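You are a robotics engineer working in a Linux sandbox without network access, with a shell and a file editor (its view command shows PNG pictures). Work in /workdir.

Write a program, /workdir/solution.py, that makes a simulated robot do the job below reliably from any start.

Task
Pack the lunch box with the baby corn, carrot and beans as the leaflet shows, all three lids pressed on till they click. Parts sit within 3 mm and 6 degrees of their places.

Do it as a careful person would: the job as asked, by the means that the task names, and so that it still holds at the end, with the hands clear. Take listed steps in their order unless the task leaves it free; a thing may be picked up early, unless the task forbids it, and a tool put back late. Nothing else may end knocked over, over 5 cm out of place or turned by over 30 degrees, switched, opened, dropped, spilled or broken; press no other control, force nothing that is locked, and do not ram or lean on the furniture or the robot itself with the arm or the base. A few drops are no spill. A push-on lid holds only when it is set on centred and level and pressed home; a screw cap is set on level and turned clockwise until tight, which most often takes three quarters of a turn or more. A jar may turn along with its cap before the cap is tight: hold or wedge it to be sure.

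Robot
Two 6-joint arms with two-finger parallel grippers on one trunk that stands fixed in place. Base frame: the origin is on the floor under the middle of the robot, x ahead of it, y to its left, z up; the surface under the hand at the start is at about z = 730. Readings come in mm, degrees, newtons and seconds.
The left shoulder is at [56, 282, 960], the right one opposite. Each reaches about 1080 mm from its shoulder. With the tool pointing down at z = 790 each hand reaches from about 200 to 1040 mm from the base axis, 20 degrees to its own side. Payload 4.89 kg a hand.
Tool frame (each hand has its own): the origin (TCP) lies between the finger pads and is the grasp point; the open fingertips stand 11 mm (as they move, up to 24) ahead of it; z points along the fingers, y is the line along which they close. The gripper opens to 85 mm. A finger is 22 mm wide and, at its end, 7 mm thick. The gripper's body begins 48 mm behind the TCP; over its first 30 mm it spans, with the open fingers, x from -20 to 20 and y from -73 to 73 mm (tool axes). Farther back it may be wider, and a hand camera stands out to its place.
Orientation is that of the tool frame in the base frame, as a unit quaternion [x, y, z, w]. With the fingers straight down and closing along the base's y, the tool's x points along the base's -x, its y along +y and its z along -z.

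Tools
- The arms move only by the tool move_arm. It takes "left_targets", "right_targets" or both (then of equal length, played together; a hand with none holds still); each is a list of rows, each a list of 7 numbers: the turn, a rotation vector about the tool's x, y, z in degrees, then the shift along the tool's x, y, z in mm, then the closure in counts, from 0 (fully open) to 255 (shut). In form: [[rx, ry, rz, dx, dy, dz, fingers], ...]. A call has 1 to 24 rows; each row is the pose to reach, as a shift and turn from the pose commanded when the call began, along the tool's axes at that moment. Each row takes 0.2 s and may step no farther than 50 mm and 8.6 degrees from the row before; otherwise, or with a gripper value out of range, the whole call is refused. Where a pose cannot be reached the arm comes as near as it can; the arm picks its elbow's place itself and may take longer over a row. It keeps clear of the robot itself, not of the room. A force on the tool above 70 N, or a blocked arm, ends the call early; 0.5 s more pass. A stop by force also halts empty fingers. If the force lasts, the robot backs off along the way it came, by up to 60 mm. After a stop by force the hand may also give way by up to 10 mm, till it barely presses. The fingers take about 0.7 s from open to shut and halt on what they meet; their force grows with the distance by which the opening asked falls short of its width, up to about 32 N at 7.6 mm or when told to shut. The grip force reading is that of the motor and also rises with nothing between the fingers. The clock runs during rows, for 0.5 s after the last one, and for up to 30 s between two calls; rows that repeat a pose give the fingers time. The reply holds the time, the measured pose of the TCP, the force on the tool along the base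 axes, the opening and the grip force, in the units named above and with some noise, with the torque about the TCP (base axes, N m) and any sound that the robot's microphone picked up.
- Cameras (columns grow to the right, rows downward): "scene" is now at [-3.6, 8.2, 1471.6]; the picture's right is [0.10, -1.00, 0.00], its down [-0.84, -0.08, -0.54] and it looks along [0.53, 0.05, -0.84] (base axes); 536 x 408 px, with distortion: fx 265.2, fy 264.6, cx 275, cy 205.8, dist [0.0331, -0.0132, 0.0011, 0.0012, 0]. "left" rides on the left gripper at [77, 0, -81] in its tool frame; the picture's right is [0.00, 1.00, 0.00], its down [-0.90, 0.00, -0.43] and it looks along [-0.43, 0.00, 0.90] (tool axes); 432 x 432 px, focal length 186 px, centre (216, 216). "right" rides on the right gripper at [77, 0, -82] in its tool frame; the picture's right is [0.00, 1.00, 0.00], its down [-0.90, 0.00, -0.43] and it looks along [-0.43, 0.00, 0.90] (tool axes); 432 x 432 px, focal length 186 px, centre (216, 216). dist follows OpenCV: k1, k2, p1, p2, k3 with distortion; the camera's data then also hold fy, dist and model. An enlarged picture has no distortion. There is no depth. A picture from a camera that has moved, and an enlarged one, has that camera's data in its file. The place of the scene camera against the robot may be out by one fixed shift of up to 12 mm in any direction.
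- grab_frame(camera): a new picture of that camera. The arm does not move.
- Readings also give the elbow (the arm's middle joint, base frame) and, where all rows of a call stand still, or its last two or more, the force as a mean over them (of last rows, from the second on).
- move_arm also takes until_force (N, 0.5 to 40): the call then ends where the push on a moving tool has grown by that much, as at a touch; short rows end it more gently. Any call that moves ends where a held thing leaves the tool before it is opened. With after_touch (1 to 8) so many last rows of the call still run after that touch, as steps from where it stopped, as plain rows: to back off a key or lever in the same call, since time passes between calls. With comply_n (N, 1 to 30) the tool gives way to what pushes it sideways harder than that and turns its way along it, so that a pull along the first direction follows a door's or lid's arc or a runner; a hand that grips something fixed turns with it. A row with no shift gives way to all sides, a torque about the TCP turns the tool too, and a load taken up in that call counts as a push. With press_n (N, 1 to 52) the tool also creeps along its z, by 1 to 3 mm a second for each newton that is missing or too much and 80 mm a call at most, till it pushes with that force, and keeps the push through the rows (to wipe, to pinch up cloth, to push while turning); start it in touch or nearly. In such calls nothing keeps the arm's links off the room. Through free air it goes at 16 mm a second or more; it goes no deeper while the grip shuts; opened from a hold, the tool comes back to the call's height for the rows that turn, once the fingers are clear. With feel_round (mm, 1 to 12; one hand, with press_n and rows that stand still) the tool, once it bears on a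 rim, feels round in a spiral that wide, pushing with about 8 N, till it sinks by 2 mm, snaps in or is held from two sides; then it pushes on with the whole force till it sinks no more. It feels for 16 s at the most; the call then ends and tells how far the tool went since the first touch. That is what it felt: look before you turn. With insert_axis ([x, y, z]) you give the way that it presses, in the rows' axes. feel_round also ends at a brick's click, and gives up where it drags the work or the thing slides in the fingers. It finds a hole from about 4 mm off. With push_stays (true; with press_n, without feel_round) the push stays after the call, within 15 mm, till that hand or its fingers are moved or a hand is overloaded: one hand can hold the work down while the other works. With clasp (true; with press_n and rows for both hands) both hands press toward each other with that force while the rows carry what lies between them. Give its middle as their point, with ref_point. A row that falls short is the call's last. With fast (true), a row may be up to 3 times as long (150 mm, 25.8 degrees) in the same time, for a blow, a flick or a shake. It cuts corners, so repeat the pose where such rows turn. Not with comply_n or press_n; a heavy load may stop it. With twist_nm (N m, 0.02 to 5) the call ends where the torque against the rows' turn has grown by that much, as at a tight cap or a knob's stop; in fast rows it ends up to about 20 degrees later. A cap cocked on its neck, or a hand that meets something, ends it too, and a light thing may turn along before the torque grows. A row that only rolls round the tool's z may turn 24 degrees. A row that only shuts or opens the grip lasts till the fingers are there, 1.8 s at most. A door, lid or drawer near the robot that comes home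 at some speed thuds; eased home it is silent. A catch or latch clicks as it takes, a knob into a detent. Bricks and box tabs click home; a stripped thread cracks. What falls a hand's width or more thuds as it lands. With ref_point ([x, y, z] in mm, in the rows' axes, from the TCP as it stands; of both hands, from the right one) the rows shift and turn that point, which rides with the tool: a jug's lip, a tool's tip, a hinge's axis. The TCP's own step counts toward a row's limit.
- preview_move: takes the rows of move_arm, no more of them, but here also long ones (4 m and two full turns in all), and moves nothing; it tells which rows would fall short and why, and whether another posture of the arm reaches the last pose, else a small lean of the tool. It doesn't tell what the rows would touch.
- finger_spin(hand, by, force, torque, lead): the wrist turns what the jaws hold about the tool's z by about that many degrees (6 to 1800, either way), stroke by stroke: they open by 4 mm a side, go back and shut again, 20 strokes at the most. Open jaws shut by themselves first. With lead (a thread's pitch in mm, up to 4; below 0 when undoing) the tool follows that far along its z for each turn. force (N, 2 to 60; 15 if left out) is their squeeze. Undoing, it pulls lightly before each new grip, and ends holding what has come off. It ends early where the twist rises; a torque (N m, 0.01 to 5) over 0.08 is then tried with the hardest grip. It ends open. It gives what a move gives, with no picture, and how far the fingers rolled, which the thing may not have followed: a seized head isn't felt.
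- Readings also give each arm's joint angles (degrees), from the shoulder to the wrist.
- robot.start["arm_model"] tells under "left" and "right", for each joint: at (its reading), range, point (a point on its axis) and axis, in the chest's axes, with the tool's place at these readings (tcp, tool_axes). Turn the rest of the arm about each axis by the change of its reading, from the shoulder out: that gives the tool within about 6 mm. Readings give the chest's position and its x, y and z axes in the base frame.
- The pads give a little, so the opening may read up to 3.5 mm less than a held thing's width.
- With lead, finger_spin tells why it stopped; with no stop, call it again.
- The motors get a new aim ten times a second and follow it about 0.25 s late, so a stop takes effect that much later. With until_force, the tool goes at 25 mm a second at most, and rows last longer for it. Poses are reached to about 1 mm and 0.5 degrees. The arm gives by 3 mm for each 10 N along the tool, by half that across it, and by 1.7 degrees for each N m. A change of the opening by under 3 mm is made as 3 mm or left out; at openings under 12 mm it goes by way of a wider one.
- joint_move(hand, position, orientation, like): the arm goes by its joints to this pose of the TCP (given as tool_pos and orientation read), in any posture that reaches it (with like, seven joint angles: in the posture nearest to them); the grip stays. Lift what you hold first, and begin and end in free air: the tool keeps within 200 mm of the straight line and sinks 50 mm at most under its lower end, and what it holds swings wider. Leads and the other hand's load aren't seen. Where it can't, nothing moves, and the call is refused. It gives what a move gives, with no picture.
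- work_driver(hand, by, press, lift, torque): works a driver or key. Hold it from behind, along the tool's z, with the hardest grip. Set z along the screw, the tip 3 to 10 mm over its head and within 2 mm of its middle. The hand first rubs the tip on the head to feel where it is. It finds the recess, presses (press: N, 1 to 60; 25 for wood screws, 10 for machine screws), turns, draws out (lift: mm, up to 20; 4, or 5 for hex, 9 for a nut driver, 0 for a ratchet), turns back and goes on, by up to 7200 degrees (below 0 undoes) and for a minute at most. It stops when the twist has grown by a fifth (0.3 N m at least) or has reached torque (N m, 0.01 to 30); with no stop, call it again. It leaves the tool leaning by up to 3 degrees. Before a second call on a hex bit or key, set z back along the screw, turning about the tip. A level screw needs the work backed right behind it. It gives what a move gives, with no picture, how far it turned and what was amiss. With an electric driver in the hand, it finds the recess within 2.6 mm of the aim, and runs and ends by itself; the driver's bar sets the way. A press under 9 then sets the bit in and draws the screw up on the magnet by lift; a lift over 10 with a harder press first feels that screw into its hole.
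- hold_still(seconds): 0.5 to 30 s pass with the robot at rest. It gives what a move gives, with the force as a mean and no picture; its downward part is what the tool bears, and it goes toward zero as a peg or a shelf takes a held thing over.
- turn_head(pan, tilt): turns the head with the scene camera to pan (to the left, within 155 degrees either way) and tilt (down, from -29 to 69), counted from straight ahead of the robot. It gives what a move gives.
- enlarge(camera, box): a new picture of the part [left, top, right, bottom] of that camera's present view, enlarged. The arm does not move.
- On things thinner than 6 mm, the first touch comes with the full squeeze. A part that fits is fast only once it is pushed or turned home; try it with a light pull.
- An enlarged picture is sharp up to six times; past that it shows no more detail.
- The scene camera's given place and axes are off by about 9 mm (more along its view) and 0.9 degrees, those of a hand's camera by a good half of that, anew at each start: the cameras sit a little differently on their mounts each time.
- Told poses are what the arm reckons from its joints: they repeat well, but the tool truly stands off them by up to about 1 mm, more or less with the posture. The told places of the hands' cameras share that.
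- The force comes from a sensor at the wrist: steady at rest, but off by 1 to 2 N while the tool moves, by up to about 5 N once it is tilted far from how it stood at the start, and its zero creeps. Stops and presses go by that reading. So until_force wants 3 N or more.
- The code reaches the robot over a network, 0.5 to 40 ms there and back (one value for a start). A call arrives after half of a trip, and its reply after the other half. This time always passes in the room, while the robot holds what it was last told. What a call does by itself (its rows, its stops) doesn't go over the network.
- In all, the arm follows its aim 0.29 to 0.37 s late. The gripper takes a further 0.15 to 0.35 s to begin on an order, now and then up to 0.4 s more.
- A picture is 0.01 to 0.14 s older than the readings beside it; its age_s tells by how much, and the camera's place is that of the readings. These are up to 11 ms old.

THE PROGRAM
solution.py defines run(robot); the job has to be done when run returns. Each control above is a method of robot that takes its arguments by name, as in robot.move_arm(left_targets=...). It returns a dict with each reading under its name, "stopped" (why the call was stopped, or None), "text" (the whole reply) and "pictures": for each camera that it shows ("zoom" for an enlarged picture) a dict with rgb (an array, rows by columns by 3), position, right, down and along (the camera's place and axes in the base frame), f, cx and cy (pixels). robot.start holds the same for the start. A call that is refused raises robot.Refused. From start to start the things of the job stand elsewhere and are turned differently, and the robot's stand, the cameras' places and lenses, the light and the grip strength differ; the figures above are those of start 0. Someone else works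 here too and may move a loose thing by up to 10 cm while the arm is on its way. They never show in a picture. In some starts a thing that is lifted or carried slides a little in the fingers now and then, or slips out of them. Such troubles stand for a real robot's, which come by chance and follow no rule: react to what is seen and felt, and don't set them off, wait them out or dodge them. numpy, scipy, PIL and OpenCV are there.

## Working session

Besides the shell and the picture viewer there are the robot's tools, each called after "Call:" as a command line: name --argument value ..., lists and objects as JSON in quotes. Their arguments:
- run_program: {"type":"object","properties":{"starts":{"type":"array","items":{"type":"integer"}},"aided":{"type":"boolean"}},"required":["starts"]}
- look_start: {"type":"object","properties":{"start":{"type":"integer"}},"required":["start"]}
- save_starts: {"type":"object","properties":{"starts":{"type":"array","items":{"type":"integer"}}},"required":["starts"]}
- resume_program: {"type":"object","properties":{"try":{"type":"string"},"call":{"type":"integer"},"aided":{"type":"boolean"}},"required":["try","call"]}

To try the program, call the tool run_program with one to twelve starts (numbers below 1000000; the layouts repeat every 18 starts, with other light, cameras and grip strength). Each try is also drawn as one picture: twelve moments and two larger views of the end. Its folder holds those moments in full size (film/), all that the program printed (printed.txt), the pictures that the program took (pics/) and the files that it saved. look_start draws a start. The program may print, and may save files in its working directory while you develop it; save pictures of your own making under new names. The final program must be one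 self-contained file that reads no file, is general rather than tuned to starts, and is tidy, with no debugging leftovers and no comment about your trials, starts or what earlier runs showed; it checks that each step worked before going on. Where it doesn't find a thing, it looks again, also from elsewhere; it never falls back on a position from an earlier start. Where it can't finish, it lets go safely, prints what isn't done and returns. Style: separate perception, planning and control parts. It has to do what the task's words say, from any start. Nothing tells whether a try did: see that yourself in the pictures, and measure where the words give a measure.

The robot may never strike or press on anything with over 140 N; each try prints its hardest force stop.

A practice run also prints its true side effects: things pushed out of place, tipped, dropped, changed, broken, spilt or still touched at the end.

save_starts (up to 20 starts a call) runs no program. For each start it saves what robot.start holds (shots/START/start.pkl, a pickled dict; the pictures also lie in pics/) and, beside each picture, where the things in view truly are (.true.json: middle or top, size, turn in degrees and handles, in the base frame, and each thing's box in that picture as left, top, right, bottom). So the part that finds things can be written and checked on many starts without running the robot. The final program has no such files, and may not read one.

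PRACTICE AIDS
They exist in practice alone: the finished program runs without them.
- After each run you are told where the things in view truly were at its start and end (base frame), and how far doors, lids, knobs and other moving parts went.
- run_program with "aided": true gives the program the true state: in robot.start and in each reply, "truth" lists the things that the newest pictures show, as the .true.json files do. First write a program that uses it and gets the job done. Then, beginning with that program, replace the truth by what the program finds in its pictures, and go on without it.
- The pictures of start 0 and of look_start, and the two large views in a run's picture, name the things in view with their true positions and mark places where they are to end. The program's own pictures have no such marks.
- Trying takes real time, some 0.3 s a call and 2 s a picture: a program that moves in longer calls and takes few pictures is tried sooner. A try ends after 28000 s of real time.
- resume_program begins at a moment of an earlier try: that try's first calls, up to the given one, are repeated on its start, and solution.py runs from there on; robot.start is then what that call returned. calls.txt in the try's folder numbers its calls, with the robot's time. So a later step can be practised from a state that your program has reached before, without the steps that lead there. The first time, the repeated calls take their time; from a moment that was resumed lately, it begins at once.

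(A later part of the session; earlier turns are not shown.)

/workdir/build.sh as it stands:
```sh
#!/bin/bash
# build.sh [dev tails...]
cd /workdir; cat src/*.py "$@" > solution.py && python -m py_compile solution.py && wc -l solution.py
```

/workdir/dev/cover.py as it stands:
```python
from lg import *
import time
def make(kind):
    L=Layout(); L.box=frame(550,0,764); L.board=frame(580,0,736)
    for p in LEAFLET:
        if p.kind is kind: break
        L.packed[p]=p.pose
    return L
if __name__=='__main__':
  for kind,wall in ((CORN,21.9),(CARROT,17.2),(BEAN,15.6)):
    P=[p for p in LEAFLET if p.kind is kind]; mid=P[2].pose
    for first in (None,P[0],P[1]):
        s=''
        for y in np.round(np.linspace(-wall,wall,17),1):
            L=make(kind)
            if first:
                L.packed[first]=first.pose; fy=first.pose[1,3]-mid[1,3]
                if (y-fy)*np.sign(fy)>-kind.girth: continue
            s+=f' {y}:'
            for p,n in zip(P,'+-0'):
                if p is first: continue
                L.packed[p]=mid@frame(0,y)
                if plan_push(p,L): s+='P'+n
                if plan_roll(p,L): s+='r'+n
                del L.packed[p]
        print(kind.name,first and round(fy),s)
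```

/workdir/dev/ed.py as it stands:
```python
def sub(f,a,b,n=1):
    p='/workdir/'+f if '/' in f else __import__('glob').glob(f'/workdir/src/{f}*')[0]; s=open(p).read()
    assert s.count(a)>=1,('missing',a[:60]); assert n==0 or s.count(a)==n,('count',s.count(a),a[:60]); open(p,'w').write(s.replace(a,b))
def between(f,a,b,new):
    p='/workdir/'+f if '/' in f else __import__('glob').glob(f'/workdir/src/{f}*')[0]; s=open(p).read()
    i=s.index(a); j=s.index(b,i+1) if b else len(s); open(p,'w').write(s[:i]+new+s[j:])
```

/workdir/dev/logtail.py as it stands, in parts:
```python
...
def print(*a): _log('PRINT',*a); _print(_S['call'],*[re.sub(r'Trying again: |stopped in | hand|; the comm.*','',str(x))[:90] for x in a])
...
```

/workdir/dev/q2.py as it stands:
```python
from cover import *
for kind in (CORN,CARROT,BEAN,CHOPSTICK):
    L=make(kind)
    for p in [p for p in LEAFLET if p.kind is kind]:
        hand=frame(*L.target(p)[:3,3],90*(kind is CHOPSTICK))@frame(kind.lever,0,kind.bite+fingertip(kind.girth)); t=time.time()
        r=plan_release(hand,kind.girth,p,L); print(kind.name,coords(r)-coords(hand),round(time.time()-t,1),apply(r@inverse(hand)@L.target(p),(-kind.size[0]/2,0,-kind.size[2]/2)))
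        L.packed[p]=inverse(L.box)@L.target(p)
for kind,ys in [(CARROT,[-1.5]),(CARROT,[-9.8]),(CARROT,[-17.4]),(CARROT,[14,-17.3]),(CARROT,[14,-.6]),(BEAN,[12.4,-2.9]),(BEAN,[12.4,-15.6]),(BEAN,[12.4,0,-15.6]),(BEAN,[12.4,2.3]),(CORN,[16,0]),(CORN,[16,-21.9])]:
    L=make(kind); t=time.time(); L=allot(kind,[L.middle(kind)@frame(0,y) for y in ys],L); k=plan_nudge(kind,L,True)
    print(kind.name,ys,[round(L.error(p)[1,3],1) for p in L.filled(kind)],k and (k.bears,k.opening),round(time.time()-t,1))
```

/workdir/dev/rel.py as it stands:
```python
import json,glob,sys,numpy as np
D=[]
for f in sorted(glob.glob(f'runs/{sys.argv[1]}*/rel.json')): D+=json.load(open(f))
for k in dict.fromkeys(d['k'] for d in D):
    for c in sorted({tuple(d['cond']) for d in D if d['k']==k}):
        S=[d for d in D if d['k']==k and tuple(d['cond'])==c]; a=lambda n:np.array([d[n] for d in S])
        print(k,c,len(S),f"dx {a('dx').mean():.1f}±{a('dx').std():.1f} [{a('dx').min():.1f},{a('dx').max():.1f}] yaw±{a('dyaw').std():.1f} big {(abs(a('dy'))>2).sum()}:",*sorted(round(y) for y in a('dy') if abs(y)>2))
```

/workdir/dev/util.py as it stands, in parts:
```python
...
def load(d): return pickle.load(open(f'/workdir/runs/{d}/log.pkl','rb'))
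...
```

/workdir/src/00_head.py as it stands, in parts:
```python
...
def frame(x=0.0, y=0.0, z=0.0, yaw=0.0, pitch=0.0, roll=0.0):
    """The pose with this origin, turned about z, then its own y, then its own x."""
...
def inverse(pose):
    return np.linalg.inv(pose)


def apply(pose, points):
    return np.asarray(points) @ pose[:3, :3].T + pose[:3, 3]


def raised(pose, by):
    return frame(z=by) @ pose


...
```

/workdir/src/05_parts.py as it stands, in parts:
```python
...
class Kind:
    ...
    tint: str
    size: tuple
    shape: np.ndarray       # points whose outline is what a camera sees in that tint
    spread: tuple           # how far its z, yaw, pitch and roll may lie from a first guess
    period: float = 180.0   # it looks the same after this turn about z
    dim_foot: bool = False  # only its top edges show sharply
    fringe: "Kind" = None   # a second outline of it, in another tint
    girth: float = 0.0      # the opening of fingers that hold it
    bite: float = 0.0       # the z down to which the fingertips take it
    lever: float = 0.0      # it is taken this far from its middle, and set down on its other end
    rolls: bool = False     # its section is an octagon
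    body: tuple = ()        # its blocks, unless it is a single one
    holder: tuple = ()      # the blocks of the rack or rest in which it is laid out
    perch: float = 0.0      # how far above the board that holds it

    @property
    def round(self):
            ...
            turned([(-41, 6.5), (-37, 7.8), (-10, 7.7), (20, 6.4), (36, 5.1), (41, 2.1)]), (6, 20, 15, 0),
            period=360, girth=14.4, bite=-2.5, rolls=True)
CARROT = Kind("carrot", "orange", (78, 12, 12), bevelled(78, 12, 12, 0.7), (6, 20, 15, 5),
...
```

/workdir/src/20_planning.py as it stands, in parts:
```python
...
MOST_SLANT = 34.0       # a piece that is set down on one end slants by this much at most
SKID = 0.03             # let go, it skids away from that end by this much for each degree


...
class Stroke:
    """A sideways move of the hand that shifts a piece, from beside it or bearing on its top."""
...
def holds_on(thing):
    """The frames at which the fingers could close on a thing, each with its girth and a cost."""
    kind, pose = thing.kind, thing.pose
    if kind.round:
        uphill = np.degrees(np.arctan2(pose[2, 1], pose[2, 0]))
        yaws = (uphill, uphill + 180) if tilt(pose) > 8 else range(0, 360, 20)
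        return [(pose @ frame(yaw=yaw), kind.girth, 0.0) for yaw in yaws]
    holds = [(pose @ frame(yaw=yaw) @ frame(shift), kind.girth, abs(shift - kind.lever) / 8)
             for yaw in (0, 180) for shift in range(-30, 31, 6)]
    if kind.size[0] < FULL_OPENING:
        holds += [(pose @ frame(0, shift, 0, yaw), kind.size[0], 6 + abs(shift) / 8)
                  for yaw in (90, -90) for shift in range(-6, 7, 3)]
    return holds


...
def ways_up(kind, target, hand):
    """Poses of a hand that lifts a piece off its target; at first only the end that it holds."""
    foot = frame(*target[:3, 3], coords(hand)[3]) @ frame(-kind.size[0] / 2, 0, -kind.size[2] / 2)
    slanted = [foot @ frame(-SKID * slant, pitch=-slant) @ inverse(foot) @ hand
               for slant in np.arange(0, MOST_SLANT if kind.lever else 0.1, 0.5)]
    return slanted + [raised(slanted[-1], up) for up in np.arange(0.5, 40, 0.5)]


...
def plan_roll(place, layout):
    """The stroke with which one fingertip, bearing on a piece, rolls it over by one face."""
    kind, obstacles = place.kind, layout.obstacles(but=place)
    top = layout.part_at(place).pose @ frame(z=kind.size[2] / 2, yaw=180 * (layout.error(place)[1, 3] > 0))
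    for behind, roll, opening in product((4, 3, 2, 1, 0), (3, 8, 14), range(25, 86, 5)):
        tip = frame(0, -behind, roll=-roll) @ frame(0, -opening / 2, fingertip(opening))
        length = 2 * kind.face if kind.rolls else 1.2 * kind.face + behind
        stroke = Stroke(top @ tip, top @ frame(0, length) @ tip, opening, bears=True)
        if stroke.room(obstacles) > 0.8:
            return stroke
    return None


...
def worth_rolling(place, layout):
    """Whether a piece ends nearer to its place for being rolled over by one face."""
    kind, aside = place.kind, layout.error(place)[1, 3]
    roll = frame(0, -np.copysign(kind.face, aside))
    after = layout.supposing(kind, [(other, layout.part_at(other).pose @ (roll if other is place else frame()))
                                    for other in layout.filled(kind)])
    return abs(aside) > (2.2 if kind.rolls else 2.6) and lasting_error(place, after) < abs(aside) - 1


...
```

Call:
run_program --starts '[3,6,7,10,13,15]' --aided true

```text
start 3: the program ran to its end; ended at 846 s after 548 calls; force stops 0; side effects: none; picture: runs/034_start3/film.png
truly, at the start (base frame, mm): divider middle [747.0, 105.0, 757.0], turned 0.0 degrees; divider middle [747.0, -45.0, 757.0], turned 0.0 degrees; baby corn cob middle [735.0, 405.0, 749.0], turned -122.0 degrees; carrot baton middle [541.0, 232.0, 748.0], turned -103.0 degrees; trimmed bean middle [512.0, 310.0, 747.0], turned 32.0 degrees; baby corn cob middle [843.0, 415.0, 743.0], turned 39.0 degrees; carrot baton middle [776.0, 311.0, 748.0], turned -144.0 degrees; trimmed bean middle [522.0, 415.0, 747.0], turned 156.0 degrees; baby corn cob middle [646.0, 176.0, 749.0], turned -144.0 degrees; carrot baton middle [487.0, 92.0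, 748.0], turned 89.0 degrees; trimmed bean middle [608.0, 445.0, 744.0], turned 102.0 degrees; sauce pot middle [490.0, 4.0, 753.0], turned 0.0 degrees; short chopstick middle [515.0, -245.0, 754.0], turned -90.0 degrees; short chopstick middle [555.0, -245.0, 754.0], turned -90.0 degrees; sauce pot lid middle [603.0, -220.0, 748.0], turned -90.0 degrees; lunch box lid middle [792.0, -319.0, 752.0], turned 68.0 degrees
truly, at the end (base frame, mm): divider middle [747.0, 105.0, 757.0], turned 0.0 degrees; divider middle [747.0, -45.0, 757.0], turned 0.0 degrees; carrot baton middle [541.0, 232.0, 748.0], turned -103.0 degrees; trimmed bean middle [510.0, 309.0, 747.0], turned 32.0 degrees; baby corn cob middle [844.0, 415.0, 743.0], turned 40.0 degrees; carrot baton middle [776.0, 311.0, 748.0], turned -144.0 degrees; trimmed bean middle [522.0, 415.0, 747.0], turned 156.0 degrees; baby corn cob middle [646.0, 176.0, 749.0], turned -144.0 degrees; carrot baton middle [487.0, 92.0, 748.0], turned 89.0 degrees; trimmed bean middle [608.0, 446.0, 743.0], turned 102.0 degrees; sauce pot middle [490.0, 4.0, 753.0], turned 0.0 degrees; short chopstick middle [515.0, -245.0, 754.0], turned -90.0 degrees; short chopstick middle [555.0, -245.0, 754.0], turned -90.0 degrees; sauce pot lid middle [603.0, -220.0, 748.0], turned -90.0 degrees; lunch box lid middle [792.0, -319.0, 752.0], turned 68.0 degrees; chopstick cover middle [656.0, -245.0, 749.0], turned -90.0 degrees

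start 6: the program ran to its end; ended at 885 s after 547 calls; force stops 0; side effects: none; picture: runs/034_start6/film.png
truly, at the start (base frame, mm): divider middle [597.0, 5.0, 757.0], turned 0.0 degrees; divider middle [597.0, -145.0, 757.0], turned 0.0 degrees; baby corn cob middle [701.0, 161.0, 737.0], turned -124.0 degrees; carrot baton middle [411.0, 107.0, 748.0], turned 86.0 degrees; trimmed bean middle [346.0, 159.0, 747.0], turned -44.0 degrees; baby corn cob middle [656.0, -100.0, 749.0], turned 73.0 degrees; carrot baton middle [497.0, 332.0, 748.0], turned 103.0 degrees; trimmed bean middle [601.0, 325.0, 747.0], turned -17.0 degrees; baby corn cob middle [647.0, 24.0, 749.0], turned 123.0 degrees; carrot baton middle [480.0, 111.0, 748.0], turned 82.0 degrees; trimmed bean middle [320.0, 28.0, 735.0], turned 86.0 degrees; sauce pot middle [372.0, -165.0, 753.0], turned 88.0 degrees; short chopstick middle [365.0, -345.0, 754.0], turned -90.0 degrees; short chopstick middle [405.0, -345.0, 754.0], turned -90.0 degrees; sauce pot lid middle [453.0, -320.0, 748.0], turned -90.0 degrees; lunch box lid middle [600.0, -397.0, 752.0], turned 85.0 degrees
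truly, at the end (base frame, mm): divider middle [597.0, 5.0, 757.0], turned 0.0 degrees; divider middle [597.0, -145.0, 757.0], turned 0.0 degrees; baby corn cob middle [701.0, 161.0, 737.0], turned -124.0 degrees; carrot baton middle [411.0, 107.0, 748.0], turned 86.0 degrees; trimmed bean middle [347.0, 159.0, 747.0], turned -44.0 degrees; baby corn cob middle [656.0, -100.0, 749.0], turned 73.0 degrees; baby corn cob middle [647.0, 24.0, 749.0], turned 123.0 degrees; carrot baton middle [480.0, 110.0, 748.0], turned 82.0 degrees; trimmed bean middle [320.0, 28.0, 735.0], turned 86.0 degrees; sauce pot middle [372.0, -165.0, 753.0], turned 88.0 degrees; short chopstick middle [365.0, -345.0, 754.0], turned -90.0 degrees; short chopstick middle [405.0, -345.0, 754.0], turned -90.0 degrees; sauce pot lid middle [453.0, -320.0, 748.0], turned -90.0 degrees; lunch box lid middle [600.0, -397.0, 752.0], turned 85.0 degrees; chopstick cover middle [506.0, -345.0, 749.0], turned -90.0 degrees; lunch box middle [472.0, -70.0, 764.0], turned -90.0 degrees

start 7: the program ran to its end; ended at 654 s after 409 calls; force stops 0; side effects: none; picture: runs/034_start7/film.png
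truly, at the start (base frame, mm): divider middle [547.0, 55.0, 757.0], turned 0.0 degrees; divider middle [547.0, -95.0, 757.0], turned 0.0 degrees; baby corn cob middle [309.0, 147.0, 749.0], turned -160.0 degrees; carrot baton middle [444.0, 358.0, 748.0], turned 99.0 degrees; trimmed bean middle [548.0, 196.0, 747.0], turned -170.0 degrees; baby corn cob middle [604.0, 18.0, 749.0], turned -134.0 degrees; carrot baton middle [633.0, 378.0, 736.0], turned 131.0 degrees; trimmed bean middle [509.0, 356.0, 747.0], turned -35.0 degrees; baby corn cob middle [586.0, 146.0, 749.0], turned -3.0 degrees; carrot baton middle [288.0, -8.0, 748.0], turned -83.0 degrees; trimmed bean middle [304.0, 410.0, 735.0], turned -151.0 degrees; sauce pot middle [285.0, -134.0, 753.0], turned 53.0 degrees; short chopstick middle [315.0, -295.0, 754.0], turned -90.0 degrees; short chopstick middle [355.0, -295.0, 754.0], turned -90.0 degrees; sauce pot lid middle [403.0, -270.0, 748.0], turned -90.0 degrees; lunch box lid middle [563.0, -295.0, 752.0], turned -90.0 degrees
truly, at the end (base frame, mm): divider middle [547.0, 55.0, 757.0], turned 0.0 degrees; divider middle [547.0, -95.0, 757.0], turned 0.0 degrees; baby corn cob middle [309.0, 147.0, 749.0], turned -160.0 degrees; carrot baton middle [443.0, 358.0, 748.0], turned 100.0 degrees; trimmed bean middle [548.0, 197.0, 747.0], turned -170.0 degrees; baby corn cob middle [604.0, 18.0, 749.0], turned -134.0 degrees; carrot baton middle [633.0, 378.0, 736.0], turned 131.0 degrees; trimmed bean middle [509.0, 356.0, 747.0], turned -35.0 degrees; baby corn cob middle [586.0, 146.0, 749.0], turned -3.0 degrees; carrot baton middle [288.0, -8.0, 748.0], turned -83.0 degrees; trimmed bean middle [304.0, 410.0, 735.0], turned -151.0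 degrees; sauce pot middle [285.0, -134.0, 753.0], turned 53.0 degrees; short chopstick middle [315.0, -295.0, 754.0], turned -90.0 degrees; short chopstick middle [355.0, -295.0, 754.0], turned -90.0 degrees; sauce pot lid middle [403.0, -270.0, 748.0], turned -90.0 degrees; lunch box lid middle [563.0, -295.0, 752.0], turned -90.0 degrees

start 10: the program ran to its end; ended at 795 s after 549 calls; force stops 0; side effects: none; picture: runs/034_start10/film.png
truly, at the start (base frame, mm): divider middle [597.0, 155.0, 757.0], turned 0.0 degrees; divider middle [597.0, 5.0, 757.0], turned 0.0 degrees; baby corn cob middle [558.0, 389.0, 749.0], turned 172.0 degrees; carrot baton middle [616.0, 490.0, 745.0], turned -134.0 degrees; trimmed bean middle [491.0, 482.0, 747.0], turned 57.0 degrees; baby corn cob middle [359.0, 209.0, 749.0], turned -6.0 degrees; carrot baton middle [342.0, 478.0, 748.0], turned 56.0 degrees; trimmed bean middle [662.0, 190.0, 747.0], turned -140.0 degrees; baby corn cob middle [403.0, 449.0, 749.0], turned -95.0 degrees; carrot baton middle [682.0, 373.0, 746.0], turned 165.0 degrees; trimmed bean middle [402.0, 313.0, 747.0], turned 138.0 degrees; sauce pot middle [339.0, 65.0, 753.0], turned -15.0 degrees; short chopstick middle [365.0, -195.0, 754.0], turned -90.0 degrees; short chopstick middle [405.0, -195.0, 754.0], turned -90.0 degrees; sauce pot lid middle [453.0, -170.0, 748.0], turned -90.0 degrees; lunch box lid middle [607.0, -244.0, 752.0], turned 92.0 degrees
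truly, at the end (base frame, mm): divider middle [597.0, 155.0, 757.0], turned 0.0 degrees; divider middle [597.0, 5.0, 757.0], turned 0.0 degrees; trimmed bean middle [490.0, 484.0, 746.0], turned 55.0 degrees; baby corn cob middle [359.0, 209.0, 749.0], turned -6.0 degrees; carrot baton middle [342.0, 478.0, 748.0], turned 57.0 degrees; trimmed bean middle [662.0, 190.0, 747.0], turned -140.0 degrees; baby corn cob middle [403.0, 449.0, 749.0], turned -95.0 degrees; carrot baton middle [683.0, 373.0, 745.0], turned 164.0 degrees; trimmed bean middle [401.0, 313.0, 747.0], turned 138.0 degrees; sauce pot middle [339.0, 65.0, 753.0], turned -15.0 degrees; short chopstick middle [365.0, -195.0, 754.0], turned -90.0 degrees; short chopstick middle [405.0, -195.0, 754.0], turned -90.0 degrees; sauce pot lid middle [453.0, -170.0, 748.0], turned -90.0 degrees; lunch box lid middle [607.0, -244.0, 752.0], turned 92.0 degrees; chopstick cover middle [506.0, -195.0, 749.0], turned -90.0 degrees; lunch box middle [473.0, 80.0, 764.0], turned -90.0 degrees

start 13: the program ran to its end; ended at 864 s after 547 calls; force stops 0; side effects: none; picture: runs/034_start13/film.png
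truly, at the start (base frame, mm): divider middle [647.0, 105.0, 757.0], turned 0.0 degrees; divider middle [647.0, -45.0, 757.0], turned 0.0 degrees; baby corn cob middle [509.0, 250.0, 749.0], turned 94.0 degrees; carrot baton middle [410.0, 448.0, 743.0], turned -35.0 degrees; trimmed bean middle [369.0, 220.0, 735.0], turned 102.0 degrees; baby corn cob middle [582.0, 168.0, 749.0], turned -171.0 degrees; carrot baton middle [408.0, 128.0, 748.0], turned -162.0 degrees; trimmed bean middle [601.0, 50.0, 747.0], turned -97.0 degrees; baby corn cob middle [614.0, 426.0, 749.0], turned 15.0 degrees; carrot baton middle [512.0, 351.0, 748.0], turned 83.0 degrees; trimmed bean middle [441.0, 350.0, 747.0], turned 40.0 degrees; sauce pot middle [402.0, -65.0, 753.0], turned -28.0 degrees; short chopstick middle [415.0, -245.0, 754.0], turned -90.0 degrees; short chopstick middle [455.0, -245.0, 754.0], turned -90.0 degrees; sauce pot lid middle [503.0, -220.0, 748.0], turned -90.0 degrees; lunch box lid middle [664.0, -222.0, 752.0], turned -86.0 degrees
truly, at the end (base frame, mm): divider middle [647.0, 105.0, 757.0], turned 0.0 degrees; divider middle [647.0, -45.0, 757.0], turned 0.0 degrees; baby corn cob middle [509.0, 248.0, 749.0], turned 94.0 degrees; carrot baton middle [410.0, 449.0, 743.0], turned -34.0 degrees; trimmed bean middle [369.0, 220.0, 735.0], turned 102.0 degrees; baby corn cob middle [582.0, 168.0, 749.0], turned -171.0 degrees; carrot baton middle [408.0, 128.0, 748.0], turned -161.0 degrees; baby corn cob middle [614.0, 426.0, 749.0], turned 15.0 degrees; carrot baton middle [513.0, 351.0, 748.0], turned 83.0 degrees; trimmed bean middle [440.0, 349.0, 747.0], turned 40.0 degrees; sauce pot middle [402.0, -65.0, 753.0], turned -27.0 degrees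; short chopstick middle [415.0, -245.0, 754.0], turned -90.0 degrees; short chopstick middle [455.0, -245.0, 754.0], turned -90.0 degrees; sauce pot lid middle [503.0, -220.0, 748.0], turned -90.0 degrees; lunch box lid middle [664.0, -222.0, 752.0], turned -86.0 degrees; chopstick cover middle [556.0, -245.0, 749.0], turned -90.0 degrees

start 15: the program ran to its end; ended at 617 s after 408 calls; force stops 0; side effects: none; picture: runs/034_start15/film.png
truly, at the start (base frame, mm): divider middle [697.0, 105.0, 757.0], turned 0.0 degrees; divider middle [697.0, -45.0, 757.0], turned 0.0 degrees; baby corn cob middle [741.0, 345.0, 749.0], turned 180.0 degrees; carrot baton middle [609.0, 287.0, 748.0], turned -97.0 degrees; trimmed bean middle [635.0, 175.0, 747.0], turned 165.0 degrees; baby corn cob middle [659.0, 447.0, 737.0], turned -178.0 degrees; carrot baton middle [514.0, 423.0, 748.0], turned 36.0 degrees; trimmed bean middle [438.0, 252.0, 747.0], turned -148.0 degrees; baby corn cob middle [724.0, 376.0, 749.0], turned -175.0 degrees; carrot baton middle [747.0, 68.0, 748.0], turned 46.0 degrees; trimmed bean middle [413.0, 94.0, 735.0], turned 98.0 degrees; sauce pot middle [462.0, -55.0, 753.0], turned -52.0 degrees; short chopstick middle [465.0, -245.0, 754.0], turned -90.0 degrees; short chopstick middle [505.0, -245.0, 754.0], turned -90.0 degrees; sauce pot lid middle [553.0, -220.0, 748.0], turned -90.0 degrees; lunch box lid middle [713.0, -245.0, 752.0], turned -90.0 degrees
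truly, at the end (base frame, mm): divider middle [697.0, 105.0, 757.0], turned 0.0 degrees; divider middle [697.0, -45.0, 757.0], turned 0.0 degrees; baby corn cob middle [741.0, 345.0, 749.0], turned 180.0 degrees; carrot baton middle [609.0, 287.0, 748.0], turned -97.0 degrees; trimmed bean middle [635.0, 175.0, 747.0], turned 165.0 degrees; baby corn cob middle [659.0, 447.0, 737.0], turned -178.0 degrees; carrot baton middle [514.0, 423.0, 748.0], turned 36.0 degrees; trimmed bean middle [438.0, 252.0, 747.0], turned -148.0 degrees; baby corn cob middle [724.0, 376.0, 749.0], turned -175.0 degrees; carrot baton middle [747.0, 68.0, 748.0], turned 46.0 degrees; trimmed bean middle [413.0, 94.0, 735.0], turned 98.0 degrees; sauce pot middle [462.0, -55.0, 753.0], turned -52.0 degrees; short chopstick middle [465.0, -245.0, 754.0], turned -90.0 degrees; short chopstick middle [505.0, -245.0, 754.0], turned -90.0 degrees; sauce pot lid middle [553.0, -220.0, 748.0], turned -90.0 degrees; lunch box lid middle [713.0, -245.0, 752.0], turned -90.0 degrees
```

```bash
cd /workdir; sed -i "s/yaw±/[{a('dx').min():.1f},{a('dx').max():.1f}] yaw±/" dev/rel.py; python dev/rel.py 034
```

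```text
baby corn (0, 11, 0) 70 dx 0.0±0.9 [-2.2,3.2] yaw±4.3 big 48: -28 -24 -23 -21 -21 -20 -17 -17 -17 -17 -12 -12 -11 -11 -9 -9 -6 -6 -5 -4 -4 -4 -3 -2 2 3 3 4 5 5 5 5 6 6 7 9 9 9 10 10 10 10 11 11 12 13 18 19
baby corn (24, 14, -1.5) 35 dx -0.2±0.6 [-1.3,0.9] yaw±1.3 big 2: -7 -2
baby corn (24, 22, -1.5) 35 dx -0.7±0.6 [-2.2,0.2] yaw±2.0 big 3: -18 7 15
baby corn (30, 16, -3) 35 dx -1.0±0.5 [-2.3,0.1] yaw±0.9 big 2: -8 3
baby corn (30, 24, -3) 35 dx -1.8±0.7 [-3.0,0.1] yaw±0.8 big 3: -6 -6 5
carrot (30, 34, -1) 36 dx 0.3±0.7 [-0.9,1.8] yaw±0.2 big 0:
carrot (30, 36, -3) 36 dx -0.3±0.7 [-1.5,1.9] yaw±0.3 big 0:
bean (30, 22, -2) 42 dx -0.3±0.5 [-1.6,0.7] yaw±0.7 big 2: -15 4
bean (30, 35, 0.7) 42 dx -1.0±1.0 [-2.7,2.4] yaw±1.3 big 4: -22 -14 -10 -8
bean (30, 36, -1) 42 dx 0.2±0.7 [-2.0,1.2] yaw±1.4 big 3: -6 6 18
bean (30, 38, -3) 42 dx -0.6±0.8 [-3.6,1.2] yaw±0.5 big 0:
```

```bash
cd /workdir/dev; python - <<'E'
import json,glob
D=sum([json.load(open(f)) for f in sorted(glob.glob('../runs/034*/rel.json'))],[])
for k in ('baby corn','bean','carrot'):
    for s in (0,24,30):
        w=[d['w'] for d in D if d['k']==k and d['cond'][0]==s]; f=[d['f'] for d in D if d['k']==k and d['cond'][0]==s]
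        if w: print(k,s,min(w),max(w),min(f),max(f))
E
cat > e10.py <<'E'
from ed import *
sub('20','''SKID = 0.03             # let go, it skids away from that end by this much for each degree
''','''BEARING = 2.0           # and that end is aimed so far under the floor, so that it surely rests on it
''')
between('20','''    slanted = [foot @''','''    return slanted +''','''    slanted = [hand]
    if kind.lever:
        turns = [foot @ frame(pitch=-slant) @ inverse(foot) for slant in np.arange(0, MOST_SLANT, 0.5)]
        slanted = [raised(turn @ hand, foot[2, 3] - BEARING - apply(turn @ target, kind.shape)[:, 2].min())
                   for turn in turns]
''')
sub('20','''        length = 2 * kind.face if kind.rolls else 1.2 * kind.face + behind
        stroke = Stroke(top @ tip, top @ frame(0, length) @ tip, opening, bears=True)''','''        stroke = Stroke(top @ tip, top @ frame(0, 2 * kind.face) @ tip, opening, bears=True)''')
sub('20','return abs(aside) > (2.2 if kind.rolls else 2.6) and','return kind.rolls and abs(aside) > 2.2 and')
sub('20','''    holds = [(pose @ frame(yaw=yaw) @ frame(shift), kind.girth, abs(shift - kind.lever) / 8)
             for yaw in (0, 180) for shift in range(-30, 31, 6)]
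''','''    holds = []
    for way, x in product((1, -1), range(-30, 31, 6)):
        thinner = kind.taper * max(x, 0)
        holds.append((pose @ frame(x, yaw=90 - 90 * way), kind.girth - thinner,
                      abs(way * x - kind.lever) / 8 + thinner))
''')
sub('05','''    bite: float = 0.0 ''','''    taper: float = 0.0      # how much less that is for each mm ahead of its middle
    bite: float = 0.0 ''')
sub('05','girth=14.4, bite=-2.5, rolls=True','girth=14.4, taper=0.08, bite=-2.5, lever=30, rolls=True')
E
python e10.py; sed -i 's/90\*(kind is CHOPSTICK))/90*(kind is CHOPSTICK)+180*(kind is CORN))/' q2.py; python q2.py | head -11; cd ..; ./build.sh dev/logtail.py
```

```text
baby corn 0 13.5 14.5 -1.3 1.5
baby corn 24 11.6 12.5 -0.6 2.0
baby corn 30 14.3 14.9 -0.9 2.0
bean 30 7.3 10.4 -1.2 6.3
carrot 30 11.9 12.2 -0.4 7.2
baby corn [  0.  -15.   -1.4   0.    0.    0. ] 0.2 [509.   72.2 744.6]
baby corn [ 19.31   6.5   21.71   0.   -25.5    0.  ] 0.1 [516.99  61.1  775.25]
baby corn [ 11.1    0.    13.55   0.   -16.5    0.  ] 0.1 [512.38  70.9  763.86]
carrot [-12.53 -11.    17.66   0.   -18.     0.  ] 0.2 [511.    17.8  743.78]
carrot [-25.64   0.    29.32   0.   -31.5    0.  ] 0.1 [511.     0.8  743.63]
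carrot [-12.53   0.    17.66   0.   -18.     0.  ] 0.1 [511.    14.8  743.78]
bean [-13.44 -11.    20.55   0.   -20.     0.  ] 0.2 [510.   -31.2  744.23]
bean [-24.39   0.    30.82   0.   -31.5    0.  ] 0.1 [510.   -45.   744.21]
bean [-13.44   0.    20.55   0.   -20.     0.  ] 0.1 [510.   -32.6  744.23]
chopstick [ 0.   0.  11.5  0.   0.   0. ] 0.0 [545.3  85.  803. ]
chopstick [ 0.   0.  11.5  0.   0.   0. ] 0.0 [554.7  85.  803. ]
1704 solution.py
```

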